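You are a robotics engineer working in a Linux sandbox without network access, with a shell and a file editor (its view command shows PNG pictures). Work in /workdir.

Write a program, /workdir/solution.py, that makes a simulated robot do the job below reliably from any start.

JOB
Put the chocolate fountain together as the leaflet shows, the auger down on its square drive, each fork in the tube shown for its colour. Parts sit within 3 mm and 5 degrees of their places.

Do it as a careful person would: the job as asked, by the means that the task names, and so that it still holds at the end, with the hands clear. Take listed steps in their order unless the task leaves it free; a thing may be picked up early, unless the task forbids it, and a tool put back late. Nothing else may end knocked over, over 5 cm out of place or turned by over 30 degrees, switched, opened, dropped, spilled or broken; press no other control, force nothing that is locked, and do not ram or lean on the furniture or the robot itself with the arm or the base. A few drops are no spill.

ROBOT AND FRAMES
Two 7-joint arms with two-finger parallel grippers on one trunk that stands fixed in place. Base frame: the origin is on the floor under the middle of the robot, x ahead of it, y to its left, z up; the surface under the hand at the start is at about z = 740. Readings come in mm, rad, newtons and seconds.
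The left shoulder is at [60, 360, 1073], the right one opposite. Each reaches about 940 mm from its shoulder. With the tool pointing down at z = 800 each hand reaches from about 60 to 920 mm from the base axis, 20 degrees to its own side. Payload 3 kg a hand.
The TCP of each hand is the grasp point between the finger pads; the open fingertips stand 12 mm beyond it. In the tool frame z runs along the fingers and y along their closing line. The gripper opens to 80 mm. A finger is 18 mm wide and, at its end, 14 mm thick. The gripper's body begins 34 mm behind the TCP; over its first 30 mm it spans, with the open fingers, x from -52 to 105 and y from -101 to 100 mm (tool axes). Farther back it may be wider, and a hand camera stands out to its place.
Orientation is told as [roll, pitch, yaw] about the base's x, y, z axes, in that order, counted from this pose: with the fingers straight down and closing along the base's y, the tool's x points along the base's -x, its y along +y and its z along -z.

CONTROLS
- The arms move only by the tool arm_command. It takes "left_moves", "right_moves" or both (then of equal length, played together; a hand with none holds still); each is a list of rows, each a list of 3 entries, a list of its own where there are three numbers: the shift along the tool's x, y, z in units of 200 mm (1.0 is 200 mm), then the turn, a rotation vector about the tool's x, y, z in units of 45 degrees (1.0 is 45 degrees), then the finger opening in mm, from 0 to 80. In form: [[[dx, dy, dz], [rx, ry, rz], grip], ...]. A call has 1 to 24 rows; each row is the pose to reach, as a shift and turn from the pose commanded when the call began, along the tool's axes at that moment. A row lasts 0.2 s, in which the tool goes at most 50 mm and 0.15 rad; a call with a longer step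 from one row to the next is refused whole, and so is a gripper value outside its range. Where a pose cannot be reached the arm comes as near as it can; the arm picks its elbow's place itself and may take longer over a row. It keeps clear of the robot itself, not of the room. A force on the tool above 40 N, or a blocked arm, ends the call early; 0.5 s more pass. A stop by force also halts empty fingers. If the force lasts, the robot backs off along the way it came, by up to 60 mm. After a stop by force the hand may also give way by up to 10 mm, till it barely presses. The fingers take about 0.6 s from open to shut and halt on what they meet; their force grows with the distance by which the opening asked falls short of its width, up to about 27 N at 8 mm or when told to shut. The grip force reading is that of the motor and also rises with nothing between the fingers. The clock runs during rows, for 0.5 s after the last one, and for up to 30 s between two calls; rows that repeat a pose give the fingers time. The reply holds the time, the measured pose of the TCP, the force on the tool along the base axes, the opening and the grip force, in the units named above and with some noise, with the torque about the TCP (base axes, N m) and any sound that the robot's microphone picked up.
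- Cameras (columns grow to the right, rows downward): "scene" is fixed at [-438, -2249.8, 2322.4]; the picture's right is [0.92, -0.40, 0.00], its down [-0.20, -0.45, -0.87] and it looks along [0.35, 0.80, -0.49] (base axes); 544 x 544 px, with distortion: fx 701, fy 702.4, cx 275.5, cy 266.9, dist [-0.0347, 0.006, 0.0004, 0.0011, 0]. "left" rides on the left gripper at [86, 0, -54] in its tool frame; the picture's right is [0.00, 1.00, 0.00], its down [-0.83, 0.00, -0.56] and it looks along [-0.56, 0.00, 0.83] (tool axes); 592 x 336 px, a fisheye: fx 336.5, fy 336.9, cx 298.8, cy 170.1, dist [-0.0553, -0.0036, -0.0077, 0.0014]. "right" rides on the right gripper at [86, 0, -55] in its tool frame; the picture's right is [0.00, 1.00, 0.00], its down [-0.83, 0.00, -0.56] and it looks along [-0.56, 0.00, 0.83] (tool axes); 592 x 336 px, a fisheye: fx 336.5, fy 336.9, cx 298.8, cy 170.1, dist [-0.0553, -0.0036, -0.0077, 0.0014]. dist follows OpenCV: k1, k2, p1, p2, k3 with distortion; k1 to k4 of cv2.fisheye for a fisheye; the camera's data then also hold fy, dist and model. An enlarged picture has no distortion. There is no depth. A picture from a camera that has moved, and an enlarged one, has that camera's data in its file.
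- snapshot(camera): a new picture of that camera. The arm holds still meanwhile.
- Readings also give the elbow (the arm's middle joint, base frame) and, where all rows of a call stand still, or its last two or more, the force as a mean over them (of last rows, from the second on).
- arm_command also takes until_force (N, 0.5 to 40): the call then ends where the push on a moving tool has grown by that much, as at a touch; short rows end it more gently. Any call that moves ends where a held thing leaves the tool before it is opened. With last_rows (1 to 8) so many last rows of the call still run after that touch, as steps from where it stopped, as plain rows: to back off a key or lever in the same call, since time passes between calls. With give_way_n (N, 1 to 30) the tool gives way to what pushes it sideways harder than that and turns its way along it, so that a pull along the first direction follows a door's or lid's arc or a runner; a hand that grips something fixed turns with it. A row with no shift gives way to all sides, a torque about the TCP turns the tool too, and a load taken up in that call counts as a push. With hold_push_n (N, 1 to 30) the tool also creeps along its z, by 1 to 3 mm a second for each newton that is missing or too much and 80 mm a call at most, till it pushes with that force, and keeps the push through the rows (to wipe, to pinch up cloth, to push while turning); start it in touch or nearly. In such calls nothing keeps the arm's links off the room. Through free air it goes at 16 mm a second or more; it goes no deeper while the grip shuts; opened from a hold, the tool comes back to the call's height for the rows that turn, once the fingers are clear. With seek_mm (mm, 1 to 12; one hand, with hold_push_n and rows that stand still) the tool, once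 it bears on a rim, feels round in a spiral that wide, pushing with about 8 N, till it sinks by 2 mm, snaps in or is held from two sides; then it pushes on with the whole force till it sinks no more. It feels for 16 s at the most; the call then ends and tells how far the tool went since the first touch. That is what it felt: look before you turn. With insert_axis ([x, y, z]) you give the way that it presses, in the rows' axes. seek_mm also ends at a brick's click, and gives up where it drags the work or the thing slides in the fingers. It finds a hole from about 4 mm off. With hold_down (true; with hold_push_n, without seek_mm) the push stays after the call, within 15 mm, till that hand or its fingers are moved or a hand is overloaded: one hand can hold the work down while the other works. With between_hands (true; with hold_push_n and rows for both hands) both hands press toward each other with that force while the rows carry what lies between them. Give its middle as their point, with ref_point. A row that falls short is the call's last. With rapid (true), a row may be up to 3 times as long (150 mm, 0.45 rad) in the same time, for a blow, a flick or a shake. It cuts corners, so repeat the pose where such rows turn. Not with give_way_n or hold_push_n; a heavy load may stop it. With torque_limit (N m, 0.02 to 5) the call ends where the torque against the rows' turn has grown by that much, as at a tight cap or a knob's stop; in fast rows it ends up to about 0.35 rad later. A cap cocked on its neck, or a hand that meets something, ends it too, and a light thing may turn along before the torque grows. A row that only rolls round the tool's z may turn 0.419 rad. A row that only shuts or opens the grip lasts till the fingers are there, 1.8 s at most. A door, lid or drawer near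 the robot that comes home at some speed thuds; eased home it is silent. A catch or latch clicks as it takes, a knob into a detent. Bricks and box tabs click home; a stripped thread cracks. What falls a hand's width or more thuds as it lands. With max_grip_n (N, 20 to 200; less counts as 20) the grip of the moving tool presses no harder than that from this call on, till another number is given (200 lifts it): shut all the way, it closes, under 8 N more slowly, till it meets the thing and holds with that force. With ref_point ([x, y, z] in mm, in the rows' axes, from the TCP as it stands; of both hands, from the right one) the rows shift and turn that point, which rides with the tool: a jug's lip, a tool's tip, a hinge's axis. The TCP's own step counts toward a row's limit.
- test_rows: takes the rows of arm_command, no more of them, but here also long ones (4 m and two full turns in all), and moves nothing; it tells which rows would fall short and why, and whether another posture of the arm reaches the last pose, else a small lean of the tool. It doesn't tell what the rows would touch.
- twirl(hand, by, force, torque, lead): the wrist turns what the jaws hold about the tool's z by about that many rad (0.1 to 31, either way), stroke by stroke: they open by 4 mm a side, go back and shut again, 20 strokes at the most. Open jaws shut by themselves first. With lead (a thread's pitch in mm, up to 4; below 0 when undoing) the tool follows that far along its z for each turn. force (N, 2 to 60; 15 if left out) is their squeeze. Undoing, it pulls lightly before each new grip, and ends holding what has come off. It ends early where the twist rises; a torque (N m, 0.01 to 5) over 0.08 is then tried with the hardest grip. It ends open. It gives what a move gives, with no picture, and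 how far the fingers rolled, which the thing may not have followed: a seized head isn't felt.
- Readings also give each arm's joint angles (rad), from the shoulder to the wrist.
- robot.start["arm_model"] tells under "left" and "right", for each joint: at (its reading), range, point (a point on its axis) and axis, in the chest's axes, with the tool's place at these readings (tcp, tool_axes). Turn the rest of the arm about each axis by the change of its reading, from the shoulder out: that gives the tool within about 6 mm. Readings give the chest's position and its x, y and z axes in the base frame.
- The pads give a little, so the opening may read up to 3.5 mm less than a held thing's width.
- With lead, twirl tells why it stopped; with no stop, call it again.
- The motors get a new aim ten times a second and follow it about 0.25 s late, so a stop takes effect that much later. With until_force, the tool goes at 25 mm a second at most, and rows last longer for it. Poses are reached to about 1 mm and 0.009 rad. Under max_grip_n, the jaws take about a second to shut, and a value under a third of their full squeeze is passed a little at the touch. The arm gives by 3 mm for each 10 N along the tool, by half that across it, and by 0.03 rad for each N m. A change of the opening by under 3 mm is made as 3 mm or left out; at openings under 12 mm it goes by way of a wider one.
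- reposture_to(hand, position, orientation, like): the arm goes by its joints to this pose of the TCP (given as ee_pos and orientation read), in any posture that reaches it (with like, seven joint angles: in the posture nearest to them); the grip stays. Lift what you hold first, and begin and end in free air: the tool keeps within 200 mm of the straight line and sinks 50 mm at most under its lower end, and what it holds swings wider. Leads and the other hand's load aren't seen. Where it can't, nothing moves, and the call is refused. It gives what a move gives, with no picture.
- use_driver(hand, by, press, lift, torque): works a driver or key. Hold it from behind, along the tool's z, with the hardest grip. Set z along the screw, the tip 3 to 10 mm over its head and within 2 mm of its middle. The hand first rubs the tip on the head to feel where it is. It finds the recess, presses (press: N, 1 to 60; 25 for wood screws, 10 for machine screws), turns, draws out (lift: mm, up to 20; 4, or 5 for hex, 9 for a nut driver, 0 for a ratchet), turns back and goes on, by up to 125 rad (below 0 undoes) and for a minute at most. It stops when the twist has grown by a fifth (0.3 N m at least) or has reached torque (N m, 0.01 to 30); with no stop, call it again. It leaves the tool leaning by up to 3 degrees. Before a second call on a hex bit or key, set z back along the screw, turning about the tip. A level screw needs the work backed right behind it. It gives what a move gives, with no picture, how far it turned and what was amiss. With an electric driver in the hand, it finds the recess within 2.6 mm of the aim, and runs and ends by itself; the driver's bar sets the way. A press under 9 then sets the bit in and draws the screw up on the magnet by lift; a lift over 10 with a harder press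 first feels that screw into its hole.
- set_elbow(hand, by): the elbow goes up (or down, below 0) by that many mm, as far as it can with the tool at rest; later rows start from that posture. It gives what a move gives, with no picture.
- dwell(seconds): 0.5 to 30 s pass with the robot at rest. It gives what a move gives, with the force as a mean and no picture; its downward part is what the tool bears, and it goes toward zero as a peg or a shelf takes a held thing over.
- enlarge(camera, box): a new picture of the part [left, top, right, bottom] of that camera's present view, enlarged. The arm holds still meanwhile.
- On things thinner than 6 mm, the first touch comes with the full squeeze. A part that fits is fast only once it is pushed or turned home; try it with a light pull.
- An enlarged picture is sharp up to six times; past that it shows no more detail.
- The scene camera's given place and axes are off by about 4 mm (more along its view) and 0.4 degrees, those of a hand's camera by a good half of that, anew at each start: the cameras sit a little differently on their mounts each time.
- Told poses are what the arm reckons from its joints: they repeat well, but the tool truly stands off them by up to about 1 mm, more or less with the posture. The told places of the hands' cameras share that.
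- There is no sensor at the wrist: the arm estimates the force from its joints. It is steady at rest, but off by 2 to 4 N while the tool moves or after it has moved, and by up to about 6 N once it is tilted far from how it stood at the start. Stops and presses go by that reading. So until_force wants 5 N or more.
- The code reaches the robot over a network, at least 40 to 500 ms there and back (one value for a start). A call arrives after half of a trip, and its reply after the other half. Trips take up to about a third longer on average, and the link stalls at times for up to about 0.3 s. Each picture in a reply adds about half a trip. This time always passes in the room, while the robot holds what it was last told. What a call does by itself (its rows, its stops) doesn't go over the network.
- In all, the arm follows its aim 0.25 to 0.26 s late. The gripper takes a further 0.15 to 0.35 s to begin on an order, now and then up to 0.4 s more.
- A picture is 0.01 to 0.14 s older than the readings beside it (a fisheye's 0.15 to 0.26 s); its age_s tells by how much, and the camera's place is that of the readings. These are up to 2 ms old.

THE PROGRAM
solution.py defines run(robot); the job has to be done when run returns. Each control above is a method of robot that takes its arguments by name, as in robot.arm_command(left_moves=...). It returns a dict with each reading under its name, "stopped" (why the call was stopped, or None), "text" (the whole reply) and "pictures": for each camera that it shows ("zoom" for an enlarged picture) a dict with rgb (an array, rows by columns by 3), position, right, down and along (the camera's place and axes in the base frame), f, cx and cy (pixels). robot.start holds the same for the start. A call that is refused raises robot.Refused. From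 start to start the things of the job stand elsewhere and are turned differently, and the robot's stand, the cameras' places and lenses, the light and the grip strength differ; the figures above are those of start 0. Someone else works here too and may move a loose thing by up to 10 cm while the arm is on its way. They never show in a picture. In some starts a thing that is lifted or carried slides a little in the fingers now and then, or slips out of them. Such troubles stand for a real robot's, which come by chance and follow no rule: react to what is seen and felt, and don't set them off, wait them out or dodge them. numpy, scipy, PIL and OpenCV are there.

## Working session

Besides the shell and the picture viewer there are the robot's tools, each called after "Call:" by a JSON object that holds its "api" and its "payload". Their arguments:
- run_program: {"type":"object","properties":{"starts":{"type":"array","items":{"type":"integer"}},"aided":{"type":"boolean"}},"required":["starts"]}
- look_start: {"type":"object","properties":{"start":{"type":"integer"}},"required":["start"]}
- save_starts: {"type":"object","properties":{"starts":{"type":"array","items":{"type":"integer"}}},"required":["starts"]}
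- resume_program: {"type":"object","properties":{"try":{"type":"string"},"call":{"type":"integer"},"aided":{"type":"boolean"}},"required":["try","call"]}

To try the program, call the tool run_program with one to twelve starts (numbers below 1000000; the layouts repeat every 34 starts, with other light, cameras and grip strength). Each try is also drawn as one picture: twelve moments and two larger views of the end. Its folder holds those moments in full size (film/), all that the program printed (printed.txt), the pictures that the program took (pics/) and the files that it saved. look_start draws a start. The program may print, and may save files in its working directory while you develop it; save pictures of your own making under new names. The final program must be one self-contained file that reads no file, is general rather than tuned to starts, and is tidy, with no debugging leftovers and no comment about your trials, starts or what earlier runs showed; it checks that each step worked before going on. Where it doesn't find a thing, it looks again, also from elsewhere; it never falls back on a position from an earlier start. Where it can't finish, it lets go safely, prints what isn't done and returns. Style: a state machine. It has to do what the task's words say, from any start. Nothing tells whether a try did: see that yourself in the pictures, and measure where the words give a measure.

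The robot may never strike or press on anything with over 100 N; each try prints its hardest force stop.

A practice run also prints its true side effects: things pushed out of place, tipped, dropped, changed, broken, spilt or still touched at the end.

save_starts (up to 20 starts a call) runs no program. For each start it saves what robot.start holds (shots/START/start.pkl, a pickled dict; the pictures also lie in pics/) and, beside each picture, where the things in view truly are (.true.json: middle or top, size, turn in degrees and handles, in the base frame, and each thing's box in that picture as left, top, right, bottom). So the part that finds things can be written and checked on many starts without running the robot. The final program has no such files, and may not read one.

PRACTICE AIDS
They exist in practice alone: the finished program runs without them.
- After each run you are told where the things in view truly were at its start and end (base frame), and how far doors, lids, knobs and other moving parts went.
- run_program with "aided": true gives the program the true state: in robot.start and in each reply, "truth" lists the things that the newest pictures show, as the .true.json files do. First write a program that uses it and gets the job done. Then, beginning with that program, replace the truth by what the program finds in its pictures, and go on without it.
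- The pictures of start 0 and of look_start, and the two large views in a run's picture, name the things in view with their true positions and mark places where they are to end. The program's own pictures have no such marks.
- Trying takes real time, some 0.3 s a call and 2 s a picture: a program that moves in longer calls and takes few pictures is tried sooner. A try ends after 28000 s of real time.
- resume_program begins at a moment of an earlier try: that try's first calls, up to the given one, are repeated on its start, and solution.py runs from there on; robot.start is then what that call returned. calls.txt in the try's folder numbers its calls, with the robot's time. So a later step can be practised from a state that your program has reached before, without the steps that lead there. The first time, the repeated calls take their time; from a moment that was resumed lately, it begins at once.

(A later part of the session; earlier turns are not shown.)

Call:
{"api": "run_program", "payload": {"starts": [29,8,14,16,23,24,2,26], "aided": true}}

```text
start 29: the program did not end by itself; ended at 34552 s after 16496 calls; force stops 0; side effects: none; picture: runs/025_start29/film.png
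truly, at the start (base frame, mm): fountain base middle [525.0, 25.0, 797.0], turned 5.0 degrees; fountain basin middle [558.0, 270.0, 760.0], turned 9.0 degrees; riser tube middle [874.0, -229.0, 774.0], turned -159.0 degrees; large tier middle [507.0, 479.0, 758.0], turned 84.0 degrees; riser tube middle [727.0, -355.0, 774.0], turned 158.0 degrees; medium tier middle [800.0, 428.0, 757.0], turned 176.0 degrees; riser tube middle [383.0, -141.0, 774.0], turned 135.0 degrees; small tier middle [746.0, 169.0, 756.0], turned -23.0 degrees; fountain crown middle [749.0, -5.0, 756.0], turned 39.0 degrees; auger middle [727.0, 293.0, 850.0], turned -125.0 degrees; dipping fork middle [642.0, -232.0, 760.0], turned -85.0 degrees; dipping fork middle [636.0, -161.0, 760.0], turned -85.0 degrees; dipping fork middle [645.0, -268.0, 760.0], turned -85.0 degrees; dipping fork middle [639.0, -196.0, 760.0], turned -85.0 degrees; fork rest middle [629.0, -215.0, 749.0], turned -85.0 degrees; narrow pot middle [727.0, 293.0, 777.0], turned -125.0 degrees
truly, at the end (base frame, mm): fountain base middle [525.0, 25.0, 797.0], turned 5.0 degrees; fountain basin middle [493.0, 24.0, 845.0], turned -22.0 degrees; riser tube middle [494.0, 23.0, 987.0], turned -129.0 degrees; large tier middle [494.0, 24.0, 879.0], turned -6.0 degrees; medium tier middle [494.0, 23.0, 936.0], turned 86.0 degrees; small tier middle [495.0, 23.0, 993.0], turned -30.0 degrees; fountain crown middle [494.0, 22.0, 1025.0], turned 136.0 degrees; auger middle [492.0, 24.0, 942.0], turned 3.0 degrees; dipping fork middle [607.0, -125.0, 746.0], turned 114.0 degrees; dipping fork middle [498.0, -114.0, 749.0], turned 156.0 degrees; dipping fork middle [619.0, 52.0, 832.0], turned 95.0 degrees; dipping fork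 middle [616.0, 90.0, 832.0], turned -86.0 degrees; fork rest middle [629.0, -215.0, 749.0], turned -85.0 degrees; leaflet middle [929.0, 107.0, 873.0], turned -88.0 degrees; gable wall middle [657.0, -495.0, 796.0], turned -90.0 degrees; side wall middle [615.0, -495.0, 776.0], turned -90.0 degrees

start 8: the program ran to its end; ended at 1215 s after 750 calls; force stops 0; side effects: none; picture: runs/025_start8/film.png
truly, at the start (base frame, mm): fountain base middle [643.0, 21.0, 797.0], turned -97.0 degrees; fountain basin middle [617.0, 256.0, 760.0], turned -90.0 degrees; riser tube middle [689.0, -372.0, 774.0], turned -95.0 degrees; large tier middle [650.0, 469.0, 758.0], turned 2.0 degrees; riser tube middle [802.0, 53.0, 774.0], turned -4.0 degrees; medium tier middle [823.0, 396.0, 757.0], turned -118.0 degrees; riser tube middle [787.0, -334.0, 774.0], turned 15.0 degrees; small tier middle [798.0, 170.0, 756.0], turned -94.0 degrees; fountain crown middle [938.0, -240.0, 756.0], turned -76.0 degrees; auger middle [775.0, 269.0, 850.0], turned -121.0 degrees; dipping fork middle [567.0, -224.0, 760.0], turned -57.0 degrees; dipping fork middle [528.0, -163.0, 760.0], turned -57.0 degrees; dipping fork middle [587.0, -254.0, 760.0], turned -57.0 degrees; dipping fork middle [547.0, -194.0, 760.0], turned -57.0 degrees; fork rest middle [547.0, -215.0, 749.0], turned -57.0 degrees; door slab middle [581.0, -495.0, 774.0], turned -90.0 degrees
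truly, at the end (base frame, mm): fountain base middle [643.0, 21.0, 797.0], turned -97.0 degrees; fountain basin middle [648.0, 54.0, 845.0], turned -172.0 degrees; riser tube middle [647.0, 52.0, 988.0], turned 2.0 degrees; large tier middle [647.0, 53.0, 879.0], turned -65.0 degrees; medium tier middle [647.0, 53.0, 936.0], turned 130.0 degrees; riser tube middle [647.0, 53.0, 932.0], turned 46.0 degrees; small tier middle [646.0, 52.0, 993.0], turned 155.0 degrees; fountain crown middle [938.0, -240.0, 756.0], turned -76.0 degrees; auger middle [751.0, 105.0, 906.0], turned -68.0 degrees; dipping fork middle [567.0, -224.0, 760.0], turned -57.0 degrees; dipping fork middle [528.0, -163.0, 760.0], turned -57.0 degrees; dipping fork middle [587.0, -254.0, 760.0], turned -57.0 degrees; dipping fork middle [547.0, -194.0, 760.0], turned -57.0 degrees; door slab middle [581.0, -495.0, 774.0], turned -90.0 degrees; side wall middle [623.0, -495.0, 776.0], turned -90.0 degrees
END progress 7 troubles {0: 1, 1: 1, 6: 1, 7: 8} calls 750 cpu 207 t 1214.9

start 14: the program ran to its end; ended at 2000 s after 1071 calls; force stops 0; side effects: none; picture: runs/025_start14/film.png
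truly, at the start (base frame, mm): fountain base middle [543.0, 89.0, 797.0], turned -174.0 degrees; fountain basin middle [664.0, 325.0, 760.0], turned 89.0 degrees; riser tube middle [946.0, -218.0, 774.0], turned -178.0 degrees; large tier middle [457.0, 447.0, 758.0], turned 137.0 degrees; riser tube middle [797.0, -316.0, 774.0], turned 30.0 degrees; medium tier middle [802.0, 526.0, 757.0], turned 97.0 degrees; riser tube middle [730.0, -17.0, 774.0], turned 115.0 degrees; small tier middle [822.0, 219.0, 756.0], turned -90.0 degrees; fountain crown middle [774.0, 78.0, 756.0], turned -111.0 degrees; auger middle [804.0, 313.0, 850.0], turned -88.0 degrees; dipping fork middle [672.0, -202.0, 760.0], turned -71.0 degrees; dipping fork middle [648.0, -134.0, 760.0], turned -71.0 degrees; dipping fork middle [683.0, -236.0, 760.0], turned -71.0 degrees; dipping fork middle [660.0, -168.0, 760.0], turned -71.0 degrees; narrow pot middle [804.0, 313.0, 777.0], turned -88.0 degrees
truly, at the end (base frame, mm): fountain base middle [594.0, 133.0, 797.0], turned -175.0 degrees; fountain basin middle [626.0, 135.0, 845.0], turned 58.0 degrees; riser tube middle [626.0, 134.0, 931.0], turned -59.0 degrees; large tier middle [626.0, 134.0, 879.0], turned 100.0 degrees; riser tube middle [627.0, 134.0, 987.0], turned 150.0 degrees; medium tier middle [627.0, 134.0, 936.0], turned 29.0 degrees; small tier middle [628.0, 134.0, 993.0], turned 29.0 degrees; fountain crown middle [627.0, 135.0, 1025.0], turned 46.0 degrees; auger middle [626.0, 135.0, 941.0], turned -88.0 degrees; dipping fork middle [495.0, 180.0, 832.0], turned -108.0 degrees; dipping fork middle [498.0, 142.0, 832.0], turned -86.0 degrees; dipping fork middle [503.0, 104.0, 832.0], turned -71.0 degrees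; dipping fork middle [506.0, 66.0, 832.0], turned -86.0 degrees; door slab middle [581.0, -445.0, 774.0], turned -90.0 degrees; side wall middle [623.0, -445.0, 776.0], turned -90.0 degrees
END progress 13 troubles {0: 2, 1: 1, 10: 2, 12: 2} calls 1071 cpu 170 t 2000.2

start 16: the program ran to its end; ended at 2476 s after 1430 calls; force stops 1, the hardest at 40 N; side effects: none; picture: runs/025_start16/film.png
truly, at the start (base frame, mm): fountain base middle [641.0, -3.0, 797.0], turned -88.0 degrees; fountain basin middle [564.0, 244.0, 760.0], turned 169.0 degrees; riser tube middle [810.0, -71.0, 774.0], turned 119.0 degrees; large tier middle [533.0, 455.0, 758.0], turned -10.0 degrees; riser tube middle [812.0, -346.0, 774.0], turned 92.0 degrees; medium tier middle [915.0, 472.0, 757.0], turned -103.0 degrees; riser tube middle [629.0, -359.0, 774.0], turned 64.0 degrees; small tier middle [789.0, 208.0, 756.0], turned 0.0 degrees; fountain crown middle [847.0, -244.0, 756.0], turned 67.0 degrees; auger middle [775.0, 349.0, 850.0], turned -68.0 degrees; dipping fork middle [699.0, -249.0, 760.0], turned -97.0 degrees; dipping fork middle [708.0, -177.0, 760.0], turned -97.0 degrees; dipping fork middle [695.0, -284.0, 760.0], turned -97.0 degrees; dipping fork middle [704.0, -213.0, 760.0], turned -97.0 degrees; fork rest middle [690.0, -229.0, 749.0], turned -97.0 degrees; narrow pot middle [775.0, 349.0, 777.0], turned -68.0 degrees
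truly, at the end (base frame, mm): fountain base middle [641.0, -3.0, 797.0], turned -88.0 degrees; fountain basin middle [641.0, 30.0, 845.0], turned 154.0 degrees; large tier middle [642.0, 30.0, 879.0], turned -63.0 degrees; riser tube middle [642.0, 29.0, 987.0], turned 129.0 degrees; medium tier middle [642.0, 30.0, 936.0], turned -28.0 degrees; riser tube middle [641.0, 29.0, 931.0], turned 133.0 degrees; small tier middle [642.0, 28.0, 993.0], turned -15.0 degrees; fountain crown middle [642.0, 28.0, 1025.0], turned -46.0 degrees; auger middle [640.0, 30.0, 941.0], turned -93.0 degrees; dipping fork middle [587.0, -99.0, 832.0], turned -38.0 degrees; dipping fork middle [627.0, -97.0, 832.0], turned -38.0 degrees; dipping fork middle [663.0, -96.0, 832.0], turned -117.0 degrees; dipping fork middle [702.0, -96.0, 832.0], turned 3.0 degrees; door slab middle [581.0, -495.0, 774.0], turned -90.0 degrees; side wall middle [623.0, -495.0, 776.0], turned -90.0 degrees
END progress 13 troubles {3: 6, 8: 1, 9: 2, 10: 1, 12: 5} calls 1430 cpu 264 t 2475.8

start 23: the program ran to its end; ended at 707 s after 377 calls; force stops 0; side effects: none; picture: runs/025_start23/film.png
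truly, at the start (base frame, mm): fountain base middle [602.0, 32.0, 797.0], turned -179.0 degrees; fountain basin middle [591.0, 281.0, 760.0], turned -93.0 degrees; riser tube middle [803.0, -104.0, 774.0], turned 86.0 degrees; large tier middle [583.0, 490.0, 758.0], turned -159.0 degrees; riser tube middle [870.0, -268.0, 774.0], turned 51.0 degrees; medium tier middle [797.0, 414.0, 757.0], turned 30.0 degrees; riser tube middle [692.0, -318.0, 774.0], turned 13.0 degrees; small tier middle [795.0, 173.0, 756.0], turned 169.0 degrees; fountain crown middle [806.0, 19.0, 756.0], turned -59.0 degrees; auger middle [896.0, 280.0, 850.0], turned -99.0 degrees; dipping fork middle [689.0, -177.0, 760.0], turned -61.0 degrees; dipping fork middle [653.0, -115.0, 760.0], turned -61.0 degrees; dipping fork middle [706.0, -209.0, 760.0], turned -61.0 degrees; dipping fork middle [671.0, -146.0, 760.0], turned -61.0 degrees; fork rest middle [669.0, -168.0, 749.0], turned -61.0 degrees; side wall middle [623.0, -495.0, 776.0], turned -90.0 degrees
truly, at the end (base frame, mm): fountain base middle [602.0, 32.0, 797.0], turned -179.0 degrees; fountain basin middle [595.0, 211.0, 760.0], turned -106.0 degrees; riser tube middle [803.0, -104.0, 774.0], turned 86.0 degrees; large tier middle [583.0, 490.0, 758.0], turned -159.0 degrees; riser tube middle [870.0, -268.0, 774.0], turned 51.0 degrees; medium tier middle [797.0, 414.0, 757.0], turned 30.0 degrees; riser tube middle [692.0, -318.0, 774.0], turned 13.0 degrees; small tier middle [795.0, 173.0, 756.0], turned 169.0 degrees; fountain crown middle [379.0, -75.0, 765.0], turned 87.0 degrees; auger middle [896.0, 280.0, 850.0], turned -99.0 degrees; dipping fork middle [689.0, -177.0, 760.0], turned -61.0 degrees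; dipping fork middle [653.0, -115.0, 760.0], turned -61.0 degrees; dipping fork middle [706.0, -209.0, 760.0], turned -61.0 degrees; dipping fork middle [671.0, -146.0, 760.0], turned -61.0 degrees; door slab middle [581.0, -495.0, 774.0], turned -90.0 degrees; side wall middle [623.0, -495.0, 776.0], turned -90.0 degrees
END progress 0 troubles {0: 8} calls 377 cpu 101 t 707.0

start 24: the program ran to its end; ended at 973 s after 544 calls; force stops 1, the hardest at 40 N; side effects: none; picture: runs/025_start24/film.png
truly, at the start (base frame, mm): fountain base middle [629.0, -5.0, 797.0], turned -87.0 degrees; fountain basin middle [660.0, 255.0, 760.0], turned -90.0 degrees; riser tube middle [532.0, -252.0, 774.0], turned 153.0 degrees; large tier middle [537.0, 449.0, 758.0], turned -107.0 degrees; riser tube middle [953.0, -264.0, 774.0], turned 147.0 degrees; medium tier middle [787.0, 437.0, 757.0], turned 156.0 degrees; riser tube middle [697.0, -340.0, 774.0], turned -161.0 degrees; small tier middle [825.0, 196.0, 756.0], turned -93.0 degrees; fountain crown middle [817.0, 42.0, 756.0], turned -101.0 degrees; auger middle [865.0, 291.0, 850.0], turned -65.0 degrees; dipping fork middle [673.0, -235.0, 760.0], turned -92.0 degrees; dipping fork middle [675.0, -163.0, 760.0], turned -92.0 degrees; dipping fork middle [671.0, -271.0, 760.0], turned -92.0 degrees; dipping fork middle [674.0, -199.0, 760.0], turned -92.0 degrees; fork rest middle [661.0, -217.0, 749.0], turned -92.0 degrees; narrow pot middle [865.0, 291.0, 777.0], turned -65.0 degrees
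truly, at the end (base frame, mm): fountain base middle [629.0, -5.0, 797.0], turned -87.0 degrees; fountain basin middle [628.0, 29.0, 845.0], turned -113.0 degrees; riser tube middle [532.0, -252.0, 774.0], turned 153.0 degrees; large tier middle [537.0, 449.0, 758.0], turned -107.0 degrees; riser tube middle [420.0, -410.0, 774.0], turned -63.0 degrees; medium tier middle [420.0, 29.0, 757.0], turned 104.0 degrees; riser tube middle [422.0, -132.0, 763.0], turned -60.0 degrees; small tier middle [420.0, 169.0, 756.0], turned 27.0 degrees; fountain crown middle [344.0, -52.0, 756.0], turned 26.0 degrees; auger middle [865.0, 291.0, 850.0], turned -65.0 degrees; dipping fork middle [673.0, -235.0, 760.0], turned -92.0 degrees; dipping fork middle [675.0, -163.0, 760.0], turned -92.0 degrees; dipping fork middle [671.0, -271.0, 760.0], turned -92.0 degrees; dipping fork middle [674.0, -199.0, 760.0], turned -92.0 degrees; door slab middle [581.0, -495.0, 774.0], turned -90.0 degrees; side wall middle [623.0, -495.0, 776.0], turned -90.0 degrees
END progress 0 troubles {0: 8} calls 544 cpu 154 t 972.7

start 2: the program ran to its end; ended at 726 s after 389 calls; force stops 0; side effects: none; picture: runs/025_start2/film.png
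truly, at the start (base frame, mm): fountain base middle [583.0, 9.0, 797.0], turned -100.0 degrees; fountain basin middle [664.0, 275.0, 760.0], turned -104.0 degrees; riser tube middle [791.0, -152.0, 774.0], turned 4.0 degrees; large tier middle [567.0, 496.0, 758.0], turned 146.0 degrees; riser tube middle [530.0, -353.0, 774.0], turned -86.0 degrees; medium tier middle [799.0, 480.0, 757.0], turned 70.0 degrees; riser tube middle [496.0, -195.0, 774.0], turned 69.0 degrees; small tier middle [769.0, 87.0, 756.0], turned -31.0 degrees; fountain crown middle [804.0, -36.0, 756.0], turned -113.0 degrees; auger middle [896.0, 292.0, 850.0], turned -92.0 degrees; dipping fork middle [676.0, -229.0, 760.0], turned -80.0 degrees; dipping fork middle [664.0, -158.0, 760.0], turned -80.0 degrees; dipping fork middle [682.0, -264.0, 760.0], turned -80.0 degrees; dipping fork middle [670.0, -194.0, 760.0], turned -80.0 degrees; fork rest middle [661.0, -213.0, 749.0], turned -80.0 degrees; side wall middle [623.0, -495.0, 776.0], turned -90.0 degrees
truly, at the end (base frame, mm): fountain base middle [583.0, 9.0, 797.0], turned -100.0 degrees; fountain basin middle [591.0, 41.0, 845.0], turned -127.0 degrees; riser tube middle [791.0, -152.0, 774.0], turned 4.0 degrees; large tier middle [588.0, 321.0, 758.0], turned -40.0 degrees; riser tube middle [530.0, -353.0, 774.0], turned -86.0 degrees; medium tier middle [799.0, 480.0, 757.0], turned 70.0 degrees; riser tube middle [591.0, 41.0, 876.0], turned 92.0 degrees; small tier middle [769.0, 87.0, 756.0], turned -31.0 degrees; fountain crown middle [400.0, -470.0, 756.0], turned -69.0 degrees; auger middle [896.0, 292.0, 850.0], turned -92.0 degrees; dipping fork middle [676.0, -229.0, 760.0], turned -80.0 degrees; dipping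 fork middle [664.0, -158.0, 760.0], turned -80.0 degrees; dipping fork middle [682.0, -264.0, 760.0], turned -80.0 degrees; dipping fork middle [670.0, -194.0, 760.0], turned -80.0 degrees; door slab middle [581.0, -495.0, 774.0], turned -90.0 degrees; side wall middle [623.0, -495.0, 776.0], turned -90.0 degrees
END progress 2 troubles {2: 8} calls 389 cpu 87 t 726.2

start 26: the program ran to its end; ended at 1259 s after 652 calls; force stops 0; side effects: fountain tier medium was dropped, not set down; fountain tier small was dropped, not set down; fountain tier large was dropped, not set down; picture: runs/025_start26/film.png
truly, at the start (base frame, mm): fountain base middle [523.0, 50.0, 797.0], turned 150.0 degrees; fountain basin middle [633.0, 319.0, 760.0], turned -93.0 degrees; riser tube middle [809.0, 106.0, 774.0], turned -50.0 degrees; large tier middle [647.0, 530.0, 758.0], turned 97.0 degrees; riser tube middle [827.0, -132.0, 774.0], turned 149.0 degrees; medium tier middle [933.0, 505.0, 757.0], turned -83.0 degrees; riser tube middle [712.0, -112.0, 774.0], turned 97.0 degrees; small tier middle [802.0, 217.0, 756.0], turned -170.0 degrees; fountain crown middle [721.0, 60.0, 756.0], turned -15.0 degrees; auger middle [857.0, 367.0, 850.0], turned -81.0 degrees; dipping fork middle [532.0, -214.0, 760.0], turned -116.0 degrees; dipping fork middle [564.0, -149.0, 760.0], turned -116.0 degrees; dipping fork middle [516.0, -246.0, 760.0], turned -116.0 degrees; dipping fork middle [548.0, -181.0, 760.0], turned -116.0 degrees; fork rest middle [529.0, -192.0, 749.0], turned -116.0 degrees
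truly, at the end (base frame, mm): fountain base middle [523.0, 50.0, 797.0], turned 150.0 degrees; fountain basin middle [551.0, 33.0, 845.0], turned -114.0 degrees; riser tube middle [552.0, 32.0, 931.0], turned -65.0 degrees; large tier middle [552.0, 32.0, 879.0], turned 26.0 degrees; riser tube middle [553.0, 32.0, 987.0], turned 172.0 degrees; medium tier middle [553.0, 32.0, 936.0], turned -155.0 degrees; small tier middle [657.0, 130.0, 756.0], turned 131.0 degrees; fountain crown middle [721.0, 60.0, 756.0], turned -15.0 degrees; auger middle [857.0, 367.0, 850.0], turned -81.0 degrees; dipping fork middle [532.0, -214.0, 760.0], turned -116.0 degrees; dipping fork middle [564.0, -149.0, 760.0], turned -116.0 degrees; dipping fork middle [516.0, -246.0, 760.0], turned -116.0 degrees; dipping fork middle [548.0, -181.0, 760.0], turned -116.0 degrees; door slab middle [581.0, -445.0, 774.0], turned -90.0 degrees; side wall middle [623.0, -445.0, 776.0], turned -90.0 degrees
END progress 6 troubles {2: 1, 4: 1, 6: 8} calls 652 cpu 139 t 1259.0
```

```bash
cd /workdir; for s in 2 8 14; do python dev/sum.py 025_start$s 190 2>&1 | awk -v s="== 025_start$s" '/^==/{p=($0==s)} p' | head -70; done
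```

```text
== 025_start2
[97 t197] take aside crown right 19 pick[806. -36.5 772.9 37.5 -15. ] drop[ 400. -470. 772.9 82.5 -15. ]
[159 t310] take seat large tier left 22 pick[567.5 496. 777. 60. 0. ] drop[591.6 41.2 898. -30. 0. ]
   EMULATED SLIP large tier [585.2 150.5 964.8] tilt 0
    locate#214 large tier lead[582.5 323.5 758. ] -> 0.75 [587.8 321.6 758.9] tilt 180 ERR[-0.2 0.6 0.9] tilt180 cpu 6
choose: there is no way to take the large tier
choose: there is no way to take the large tier
choose: there is no way to take the large tier
choose: there is no way to take the large tier
choose: there is no way to take the large tier
choose: there is no way to take the large tier
choose: there is no way to take the large tier
[385 t713] give_up
not done: large tier, riser, medium tier, riser, small tier, auger, crown, red fork, yellow fork, green fork, blue fork
== 025_start8
[71 t116] take aside riser left 19 pick[ 801.5 53.5 800.4 -157.5 10. ] drop[420. -50. 800.4 -45. 10. ]
[98 t173] take seat basin left 22 pick[617. 256. 769. -7.5 0. ] drop[648.7 55.1 854. -30. 0. ]
   EMULATED SLIP basin [648.5 55.3 907.1] tilt 1
    locate#153 basin lead[648.4 54.5 840. ] -> 0.59 [647.1 66.3 852.9] tilt 13 ERR[ 0.1 0.3 -4.1] tilt12 cpu 6
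[194 t315] take seat riser right 24 pick[420.7 -50. 799. 37.5 0. ] drop[648.5 54.4 900. 37.5 0. ]
   EMULATED SLIP riser [522.9 -3.9 911.5] tilt 0
    locate#249 riser lead[456.5 -35. 774.5] -> 0.75 [457.2 -33.6 775. ] tilt 0 ERR[0.2 1.4 1. ] tilt0 cpu 5
[447 t694] take seat small tier left 11 pick[798.5 170.5 775.4 82.5 10. ] drop[ 648.5 53.9 1011.4 -30. 10. ]
   EMULATED SLIP small tier [ 648.6 54.2 1050.6] tilt 0
    locate#501 small tier lead[648.9 54.4 992.5] -> 0.63 [648.7 55.2 993.8] tilt 0 ERR[0.7 1.2 0.8] tilt0 cpu 7
[508 t800] take seat auger left 22 pick[ 774.5 268. 949.4 -142.5 10. ] drop[ 648.9 54.4 1040.4 -120. 10. ]
   EMULATED SLIP auger [ 677. 89.4 1163. ] tilt 1
   go#525 left [ 674.3 82.3 1315.6 -120. 9.6] off 24.3 swivel 166 slack -20 q[0.47, 0.7, 0.03, 0.46, -0.2, 1.97, -1.68]
    locate#558 auger lead[648.2 54.2 941.5] -> 0.35 [649.4 51.1 942.6] tilt 178 ERR[-101.6 -53.9 36.6] tilt50 cpu 21
    locate#566 auger lead[843.4 111.3 754. ] -> 0.07 [840.1 112.4 753.8] tilt 93 ERR[ 89.1 7.4 -152.2] tilt50 cpu 23
search: the left hand finds no free way
    locate#604 auger lead[648.2 54.2 941.5] -> 0.45 [713.5 106. 880.5] tilt 127 ERR[-37.5 1. -25.5] tilt50 cpu 21
choose: there is no way to take the auger
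choose: there is no way to take the auger
choose: there is no way to take the auger
choose: there is no way to take the auger
choose: there is no way to take the auger
choose: there is no way to take the auger
[746 t1204] give_up
not done: auger, crown, red fork, yellow fork, green fork, blue fork
== 025_start14
   fit#78 base 0.11 d[ 4.7 6.5 -0.1] up[0. 0.] ERR[-40.3 -32.7 -0.1] tilt0 dyaw0.3 sight_tower
sight_tower: the base is not where it was
[102 t195] take aside small tier left 16 pick[ 824. 218.5 776.6 -135. 24. ] drop[400. -70. 776.6 -52.5 24. ]
   EMULATED SLIP small tier [822. 219. 785.8] tilt 0
    locate#152 small tier lead[833. 212.5 756.5] -> 0.73 [831.7 213.7 757.7] tilt 0 ERR[-0.3 0.7 1.7] tilt0 cpu 5
[159 t311] take aside small tier left 13 pick[ 831.7 213.7 776.6 -142.5 24. ] drop[400. -70. 776.6 -52.5 24. ]
[189 t369] take aside crown left 20 pick[ 774.5 77.5 771. -165. 0. ] drop[400. 110. 771. -15. 0.]
   fit#213 crown 0.43 d[-0.6 1.3 2. ] up[-1.3 0.4] 2nd 0.42 ERR[0.2 0.7 1.6] tilt0 put_aside
[261 t495] take seat riser right 23 pick[729.5 -17. 799. 90. 0. ] drop[622.7 131. 900. 37.5 0. ]
   EMULATED SLIP riser [624.5 131.8 901.6] tilt 0
    locate#319 riser lead[624. 131.9 875.5] -> 0.64 [623.3 132.2 878.1] tilt 0 ERR[0.3 1.2 2.1] tilt0 cpu 5
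[527 t969] take seat auger left 18 pick[806. 313. 950.4 0. -20. ] drop[ 624.6 131.1 1041.4 -22.5 -20. ]
   down#544 high 13.8 foot-off [-0.1 -0.1] yaw -22 F[-0.2, 0.2, 2.6]
   fit#554 auger 0.43 d[-1. 0.9 0.6] up[0. 0.] ERR[2.4 0.8 0.1] tilt0 dyaw2.8 check_seated
[597 t1086] take plant yellow fork left 24 pick[ 628.9 -139. 766.1 -161.7 0. ] drop[498.2 141. 899. 4. 0. ]
   fit#620 yellow fork 0.75 d[ 6.8 4.6 -8.8] up[1.5 0.4] 2nd 0.74 ERR[ 4. 2.9 -6.1] tilt1 hand_over
[651 t1184] take plant blue fork right 23 pick[ 647.8 -171.1 766.2 198.4 0. ] drop[503.5 65.1 899. 4. 0. ]
   EMULATED SLIP blue fork [ 659.1 -168.6 788.7] tilt 90
    locate#697 blue fork lead[ 659.9 -165. 760. ] -> 0.77 [ 660.7 -166.8 760.9] tilt 91 ERR[-0.3 1.2 0.9] tilt90 cpu 5
[701 t1281] take plant blue fork right 23 pick[ 647.5 -171.5 766.5 199.5 0. ] drop[503.5 65.1 899. 4. 0. ]
   fit#723 blue fork 0.76 d[ 2.1 -3.8 -5.3] up[ 0.2 -0.8] 2nd 0.75 ERR[ 1. -0.9 -3.5] tilt0 hand_over
   EMULATED SLIP blue fork [508.1 45.9 956.4] tilt 1
    locate#766 blue fork lead[503.5 65.1 832. ] -> 0.71 [457.5 50.6 747.1] tilt 91 ERR[-0.5 1.6 1.1] tilt90 cpu 5
[818 t1509] take plant green fork right 22 pick[ 671. -239.9 766.2 198.7 0. ] drop[500.9 103. 899. 4. 0. ]
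   fit#839 green fork 0.73 d[ 2. -3.7 -4.9] up[ 0.2 -0.5] 2nd 0.73 ERR[ 1.8 -1.3 -3.5] tilt0 hand_over
[865 t1598] take plant blue fork right -9 pick[447. 69.9 755.7 141.2 48. ] drop[503.5 65.1 899. 4. 0. ]
   fit#877 blue fork 0.85 d[ 0.9 0.4 -0. ] up-61.9 2nd 0.80 ERR[-34.5 67.2 0.5] tilt90 take
[877 t1623] take aside blue fork right -1 pick[443.3 79.2 755.9 163.1 42. ] drop[ 421. -433.6 755.9 -120. 42. ]
   fit#880 blue fork 0.85 d[ 0. -0.3 -0.1] up-61.8 2nd 0.84 ERR[-34.6 66.9 0.4] tilt90 take
take: the fingers have not caught the blue fork
   go#889 right [404.5 87.1 799.3 161.2 42.2] off 6.0 swivel -2 slack 73 q[1.1, 0.56, -0.07, 2.11, -1.25, 0.72, -0.71]
    locate#926 blue fork lead[459.8 48.6 760. ] -> 0.72 [463.6 51.6 755.2] tilt 96 ERR[-0.4 1.6 9.2] tilt90 cpu 5
[931 t1723] take aside blue fork right 15 pick[411.3 86.2 757.6 146.5 23.1] drop[ 431.5 -415.4 755.1 60. 17. ]
   fit#941 blue fork 0.69 d[ 0.9 -0.5 -4.9] up145.6 ERR[-0.5 0.4 7.6] tilt90 take
take: the right hand has met something on its way to the blue fork
    locate#985 blue fork lead[459.3 48.7 760. ] -> 0.76 [464.1 51.2 747.7] tilt 89 ERR[0.1 1.2 1.7] tilt90 cpu 6
[990 t1844] take aside blue fork right 7 pick[411.7 86.3 755.9 138.7 42. ] drop[ 400. -407. 755.9 90. 42. ]
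   fit#1015 blue fork 0.80 d[ 1. 0.9 -0.4] up89.7 2nd 0.78 ERR[ 1.3 0.2 -3.7] tilt90 put_aside
[1023 t1912] take plant blue fork right 19 pick[ 399.6 -447.8 754.9 90. -15. ] drop[505.8 70.3 899. 4. 0. ]
   fit#1044 blue fork 0.76 d[ 1.5 -2.8 -4.4] up[ 0.4 -0.9] 2nd 0.76 ERR[ 1.2 -0.7 -3.2] tilt0 hand_over
[1066 t1991] finish
the fountain is assembled
```

```bash
cd /workdir; cat > dev/s1.sh <<'E'
#!/bin/bash
python dev/sum.py $1_start$2 ${3:-190} 2>&1 | awk -v s="== $1_start$2" '/^==/{p=($0==s)} p' | uniq | head -${4:-70}
E
chmod +x dev/s1.sh; for s in 16 23 24 26; do dev/s1.sh 025 $s; done; ls -la runs/025_start29 | head; du -sh runs/025_start29; df -h /workdir | tail -1
```

```text
== 025_start16
[177 t315] take seat riser right 23 pick[ 629. -359. 799. -52.5 0. ] drop[642.1 30.6 956. 37.5 0. ]
   EMULATED SLIP riser [639.9 -25.7 963.1] tilt 0
    locate#222 riser lead[649.1 -96.7 762.5] -> 0.74 [ 620.7 -101.1 787.5] tilt 0 ERR[ 0.7 0.9 -0.5] tilt0 cpu 5
[235 t421] take seat riser left 5 pick[ 620.8 -101.1 814.1 -129.4 16.9] drop[641.3 29.9 958.1 -30. 17. ]
take: the left hand has met something on its way to the riser
    locate#276 riser lead[648.8 -97.6 762.5] -> 0.71 [ 620.5 -101.2 787.7] tilt 0 ERR[ 0.5 0.8 -0.3] tilt0 cpu 5
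[286 t514] take seat riser right -3 pick[ 620.7 -101.2 814.1 45.6 -14.7] drop[642. 31.2 957.9 37.5 -15. ]
take: the right hand has met something on its way to the riser
    locate#326 riser lead[649.4 -93.5 762.5] -> 0.75 [ 620.6 -101.4 787.8] tilt 0 ERR[ 0.6 0.6 -0.2] tilt0 cpu 5
[339 t605] take seat riser left -5 pick[ 620.6 -101.4 814.2 45.7 -14.9] drop[641.2 29.9 957.9 -30. -15. ]
take: the left hand has met something on its way to the riser
    locate#380 riser lead[649.4 -97.3 762.5] -> 0.74 [ 620.3 -101.3 787.4] tilt 0 ERR[ 0.3 0.7 -0.6] tilt0 cpu 5
[395 t706] take seat riser left -2 pick[ 620.4 -101.3 814.6 -130.6 47.9] drop[642.3 30.7 958.7 -97.5 48. ]
take: the left hand has met something on its way to the riser
    locate#435 riser lead[648. -98.1 762.5] -> 0.69 [ 620.4 -101.3 787.4] tilt 0 ERR[ 0.4 0.7 -0.6] tilt0 cpu 5
[446 t799] take seat riser right -6 pick[ 620.5 -101.3 814.8 -136.2 29.9] drop[641.6 31.5 958.9 105. 30. ]
take: the right hand has met something on its way to the riser
    locate#490 riser lead[648.3 -98.5 762.5] -> 0.74 [ 620.4 -101.3 787.2] tilt 0 ERR[ 0.4 0.7 -0.8] tilt0 cpu 5
[627 t1100] take seat auger left 19 pick[776. 350.5 950.4 0. -20. ] drop[ 641.8 29.6 1041.4 -30. -20. ]
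   down#650 high 12.7 foot-off [ 1.6 -0.4] yaw -30 F[1.0, 1.2, 2.3]
[668 t1168] take seat crown right 23 pick[ 848. -243.5 772.1 7.5 -8. ] drop[ 642.4 29.3 1041.1 37.5 -8. ]
   EMULATED SLIP crown [ 846.3 -244.3 831.5] tilt 0
    locate#718 crown lead[ 860. -254. 756.5] -> 0.60 [ 858.9 -253.3 755.8] tilt 0 ERR[-0.1 0.7 -0.2] tilt0 cpu 5
[728 t1269] take seat crown right 22 pick[ 858.9 -253.3 772.4 180. 10. ] drop[ 641.1 28.4 1041.4 67.5 10. ]
   fit#765 yellow fork 0.76 d[-0.3 2.6 -0.2] up-6.3 2nd 0.70 ERR[-73.2 9.3 -0.2] tilt90 inspect_forks
[769 t1329] take plant red fork right 14 pick[ 685.8 -246.6 766.4 173.2 0. ] drop[589.8 -99.8 899. 52.3 0. ]
   EMULATED SLIP red fork [530.3 -88.7 928.6] tilt 1
    locate#832 red fork lead[584.6 -61.1 760. ] -> 0.76 [523.2 -55.4 754. ] tilt 81 ERR[1.2 0.6 0. ] tilt81 cpu 5
[835 t1444] take plant green fork right 13 pick[ 673.6 -280.9 766.4 172.9 0. ] drop[665.7 -96.7 899. 62.3 0. ]
   EMULATED SLIP green fork [ 559.5 -139.7 892.6] tilt 23
    locate#888 green fork lead[ 605.3 -237.8 760. ] -> 0.71 [ 609.2 -237.8 745.3] tilt 90 ERR[ 0.2 1.2 -0.7] tilt90 cpu 5
[893 t1552] take plant green fork right 13 pick[ 606.1 -224.2 754.1 80.5 -8. ] drop[665.7 -96.7 899. 62.3 0. ]
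   fit#933 tube 0.81 d[-0.7 3.7 0. ] up[0. 0.] ERR[1.8 3.3 0. ] tilt0 plant
[942 t1640] take aside yellow fork right 6 pick[ 697.4 -174.7 769.2 -21.3 30. ] drop[345.4 -21.5 755.9 210. 30. ]
[955 t1666] take aside blue fork right 5 pick[ 690.2 -210.5 769.3 -14.4 30. ] drop[387.9 3. 755.9 30. 30. ]
[975 t1700] take plant blue fork left 22 pick[ 387.9 3.5 753. -150. 0. ] drop[703.7 -95.2 899. 92.3 0. ]
   fit#999 blue fork 0.67 d[ 1.1 2.3 -5.1] up[-0.2 0. ] 2nd 0.67 ERR[ 1. 2.3 -3.8] tilt0 hand_over
   fit#1018 blue fork 0.84 d[-0. 1.9 -0.3] up[-0.3 1.6] 2nd 0.81 ERR[-0.2 2.1 -3.2] tilt0 plant
   down#1026 high -3.4 foot-off [ 0.2 -0.5] yaw 92 F[1.2, 0.2, 0.8]
   fit#1028 blue fork 0.87 d[-1.5 2.2 -0.9] up[-1.4 0.9] 2nd 0.78 ERR[ 0.1 2.6 -4.3] tilt1 plant
   fit#1032 blue fork 0.87 d[-0.6 -0.8 -3.8] up[0. 0.] ERR[-0.2 1.5 -3.8] tilt0 check_seated
check_seated: the blue fork is not seen in its place
    locate#1066 blue fork lead[703.7 -95.2 832. ] -> 0.83 [701.9 -96.4 831. ] tilt 1 ERR[-0.1 -0.4 -1. ] tilt0 cpu 5
[1072 t1865] take plant yellow fork right 13 pick[ 693.8 -175.1 767.3 128. -8. ] drop[627.8 -98.3 899. 52.3 0. ]
   fit#1095 yellow fork 0.73 d[ 1.5 -2.3 -0.4] up[-0.8 -0.2] 2nd 0.73 ERR[ 2. -1.1 -3.4] tilt1 hand_over
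[1121 t1956] take plant red fork left -1 pick[537.1 -55.8 765.3 5.7 -24.1] drop[589.8 -99.8 899. 92.3 0. ]
   STOP 1140 stopped in row 11 (left hand): the arm was blocked (forearm on something outside); the commanded pose is now t [[567.4, 269.9, 1049.5]]
hand_over: the left arm was stopped: stopped in row 11 (left hand): the arm was blocked (forearm on something outside); the commanded pose is now the measured one
   STOP 1142 stopped in row 4 (left hand): the arm was blocked (forearm on something outside); the commanded pose is now th [[564.4, 265.2, 1072.0]]
hand_over: the left arm was stopped: stopped in row 4 (left hand): the arm was blocked (forearm on something outside); the commanded pose is now the measured one
   fit#1150 red fork 0.64 d[-11.7 18.7 -4. ] up120.8 2nd 0.55 ERR[-11.6 19.9 -11.9] tilt92 put_aside
   down#1156 high -5.8 foot-off [0.9 0.4] yaw -240 F[1.0, 0.3, 0.7]
[1158 t2026] take plant red fork left 22 pick[ 391.8 -58.7 753. -240. 0. ] drop[589.8 -99.8 899. 92.3 0. ]
   fit#1161 red fork 0.69 d[ 8. -10.5 -0.2] up120.2 2nd 0.48 ERR[-3.9 8.8 0.3] tilt90 take
   fit#1179 red fork 0.68 d[ 1. 2.8 -15.6] up[0.3 0.7] 2nd 0.67 ERR[ 1.5 2.1 -5.4] tilt0 hand_over
   fit#1194 red fork 0.80 d[ 0.3 -4.8 -4.3] up[ 0.3 -7.3] 2nd 0.80 ERR[-0.1 6.7 -8.9] tilt0 plant
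   down#1202 high -8.7 foot-off [ 1.7 -1.9] yaw 92 F[2.6, -4.0, 3.1]
   fit#1204 red fork 0.82 d[0.1 0.5 0.4] up[-0.6 2.2] 2nd 0.74 ERR[-0.3 5.1 -9.3] tilt10 plant
   fit#1207 red fork 0.81 d[-0.4 1.2 3.1] up[-0.2 4.8] 2nd 0.80 ERR[ 0.2 3.8 -5.7] tilt10 plant
   down#1212 high 68.4 foot-off [1.3 0.1] yaw 92 F[1.0, 0.4, 0.4]
   down#1215 high -5.5 foot-off [ 3.6 -0.9] yaw 92 F[2.3, -1.8, 1.0]
   fit#1217 red fork 0.86 d[0. 1.1 0.1] up[-1.2 4.4] 2nd 0.71 ERR[ 0.1 3.9 -6.3] tilt9 plant
   fit#1221 red fork 0.85 d[ 2.9 -8.4 -3.3] up[0. 0.] ERR[-0.5 1.5 -3.3] tilt1 check_seated
check_seated: the red fork is not seen in its place
    locate#1254 red fork lead[589.8 -99.8 832. ] -> 0.71 [ 590.5 -108.1 831.4] tilt 1 ERR[-1.5 -0.1 -0.6] tilt1 cpu 5
[1258 t2188] take plant red fork right 24 pick[ 591.5 -108.2 898.4 26.4 0.8] drop[589.8 -99.8 899. 92.3 0. ]
   fit#1272 red fork 0.66 d[ -1.3 16.7 -16.5] up[-1.5 -0.2] 2nd 0.61 ERR[ 0.1 13.1 -17.4] tilt1 plant
   down#1280 high -10.4 foot-off [-0.4 -0.1] yaw 92 F[0.6, -0.4, 0.8]
   fit#1282 red fork 0.72 d[ 0.8 1.6 -10.3] up[-0.3 -3.3] 2nd 0.70 ERR[ -0.6 19.1 -27.7] tilt1 plant
== 025_start23
[69 t132] take aside crown left 20 pick[ 807.5 16. 773.1 -210. 17. ] drop[400. -70. 773.1 -15. 17. ]
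   EMULATED SLIP crown [400.5 -69.9 896.2] tilt 0
    locate#130 crown lead[435.5 -36.4 765.4] -> 0.61 [435.1 -35.2 765.3] tilt 77 ERR[0.1 0.8 0.3] tilt79 cpu 5
[135 t266] take aside crown left 8 pick[ 424.7 -47.4 761.7 -130.6 22.6] drop[ 363.8 -90. 762.2 -180. 21. ]
[164 t325] take seat basin left 22 pick[591.5 280. 769. -7.5 0. ] drop[635. 32.4 854. -30. 0. ]
   EMULATED SLIP basin [634.3 31.6 907.3] tilt 0
    locate#219 basin lead[634.4 31.7 840. ] -> 0.34 [609.4 22. 898.1] tilt 118 ERR[ 14.4 -189. 138.1] tilt0 cpu 6
    locate#228 basin lead[594.5 209.5 755. ] -> 0.70 [598.1 211.2 784.7] tilt 172 ERR[ 3.1 0.2 24.7] tilt0 cpu 6
choose: there is no way to take the basin
[373 t693] give_up
not done: basin, riser, large tier, riser, medium tier, riser, small tier, auger, crown, red fork, yellow fork, green fork, blue fork
== 025_start24
[72 t119] take aside crown left 21 pick[ 816.5 41.5 773.1 -180. 17. ] drop[420. -50. 773.1 -45. 17. ]
   EMULATED SLIP crown [500.5 -22.8 875.4] tilt 0
    locate#127 crown lead[342.5 -54.5 756.5] -> 0.66 [343.4 -52.1 755.8] tilt 1 ERR[-0.6 -0.1 -0.2] tilt0 cpu 5
[141 t254] take seat basin left 22 pick[657.5 256. 769. -7.5 0. ] drop[627. 29.5 854. -30. 0. ]
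   EMULATED SLIP basin [627.8 28.6 882.8] tilt 0
    locate#196 basin lead[673.5 24.3 765. ] -> 0.34 [619.5 31.7 823.2] tilt 144 ERR[ -8.5 2.7 -21.8] tilt0 cpu 5
    locate#210 basin lead[596. -67.2 765. ] -> 0.33 [597.6 -44.9 827.9] tilt 135 ERR[-30.4 -73.9 -17.1] tilt0 cpu 5
    locate#224 basin lead[627.8 28.6 765. ] -> 0.33 [623.5 31. 847.4] tilt 122 ERR[-4.5 2. 2.4] tilt0 cpu 6
    locate#237 basin lead[592. 439. 860.] -> 0.20 [544.2 424.9 915.5] tilt 128 ERR[-83.8 395.9 70.5] tilt0 cpu 6
   STOP 248 stopped in row 7 (left hand): the force on the tool passed its limit at 40 N (the readings are from after the [[531.0, 504.7, 1053.2]]
search: the left arm was stopped: stopped in row 7 (left hand): the force on the tool passed its limit at 40 N (the readings are from after the stop); the commanded pose is now the measured 
    locate#282 basin lead[673.7 24.9 765. ] -> 0.33 [621.7 31.8 826.9] tilt 145 ERR[ -6.3 2.8 -18.1] tilt0 cpu 6
    locate#290 basin lead[643.2 75.1 765. ] -> 0.36 [632.4 33.2 818. ] tilt 143 ERR[ 4.4 4.2 -27. ] tilt0 cpu 6
    locate#302 basin lead[627.8 28.6 765. ] -> 0.47 [625.1 28.9 830.6] tilt 148 ERR[ -2.9 -0.1 -14.4] tilt0 cpu 6
[308 t568] take aside riser right 20 pick[ 695. -341. 800.4 22.5 10. ] drop[ 420. -290. 800.4 7.5 10. ]
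   EMULATED SLIP riser [ 454.8 -296.5 857.1] tilt 0
    locate#352 riser lead[ 583.7 -315.1 762.5] -> 0.64 [ 584.4 -310.5 762.5] tilt 90 ERR[-0.6 0.5 -0.5] tilt90 cpu 6
[357 t657] take aside riser right 1 pick[ 948.5 -264.5 801.7 -157.5 48. ] drop[ 420. -410. 801.7 -7.5 48. ]
choose: there is no way to take the basin
[408 t751] take aside medium tier left 22 pick[783.5 439. 775. 7.5 0. ] drop[420. 30. 775. -45. 0.]
[436 t798] take aside riser right 3 pick[ 576.9 -310.6 762.5 1.1 17.1] drop[ 413.5 -133.8 762.5 30. 17. ]
[458 t835] take aside small tier left 22 pick[ 822.5 196. 775.4 -150. 10. ] drop[420. 170. 775.4 -30. 10. ]
choose: there is no way to take the basin
[540 t960] give_up
not done: basin, riser, large tier, riser, medium tier, riser, small tier, auger, crown, red fork, yellow fork, green fork, blue fork
== 025_start26
[151 t298] take seat large tier left 22 pick[644. 530.5 777. 52.5 0. ] drop[550.9 34.2 898. -30. 0. ]
   EMULATED SLIP large tier [609.3 335.5 898.9] tilt 0
    locate#202 large tier lead[609.5 344.5 758. ] -> 0.71 [610.9 344.1 758.5] tilt 0 ERR[-0.1 0.1 0.5] tilt0 cpu 6
[268 t522] take seat medium tier left 3 pick[933.5 508. 777.7 180. 48. ] drop[551.2 32.5 956.7 -67.5 48. ]
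   EMULATED SLIP medium tier [722.6 401.9 979.3] tilt 0
    locate#328 medium tier lead[746. 427. 757.] -> 0.70 [747.4 425.8 757.9] tilt 1 ERR[-0.6 0.8 0.9] tilt0 cpu 7
[409 t794] take seat small tier left 22 pick[803. 217. 774. -7.5 0. ] drop[ 551.7 33.3 1010. -30. 0. ]
   fit#417 large tier 0.12 d[14.6 14.8 -0. ] up[0. 0.] 2nd 0.07 ERR[ 265.6 199.8 -121. ] tilt0 take
take: the small tier is not where it was
    locate#451 small tier lead[809. 287.5 756.5] -> 0.74 [809.1 286.9 757.6] tilt 0 ERR[0.1 0.9 1.6] tilt0 cpu 6
[460 t900] take seat small tier left 22 pick[809.1 286.9 774. 22.5 0. ] drop[ 552.4 31.9 1010. -30. 0. ]
   EMULATED SLIP small tier [ 630.2 109.2 1075.3] tilt 0
    locate#509 small tier lead[663.4 128.7 767.7] -> 0.74 [656.8 130.1 757. ] tilt 180 ERR[-0.2 0.1 1. ] tilt180 cpu 6
choose: there is no way to take the small tier
[648 t1246] give_up
not done: small tier, auger, crown, red fork, yellow fork, green fork, blue fork
total 3056
drwxr-xr-x  4 agent agent    4096 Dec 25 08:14 .
drwxr-xr-x 50 agent agent    4096 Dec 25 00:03 ..
-rw-r--r--  1 agent agent  393215 Jan  1  1970 calls.txt
drwxr-xr-x  2 agent agent    4096 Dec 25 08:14 film
-rw-r--r--  1 agent agent 1077560 Jan  1  1970 film.png
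-rw-r--r--  1 agent agent   28376 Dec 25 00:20 locs.pkl
-rw-r--r--  1 agent agent 1109258 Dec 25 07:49 log.txt
drwxr-xr-x  2 agent agent  380928 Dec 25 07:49 pics
-rw-r--r--  1 agent agent       0 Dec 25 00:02 printed.txt
2.5G	runs/025_start29
/dev/vda        252G  5.1G   77G   7% /
```

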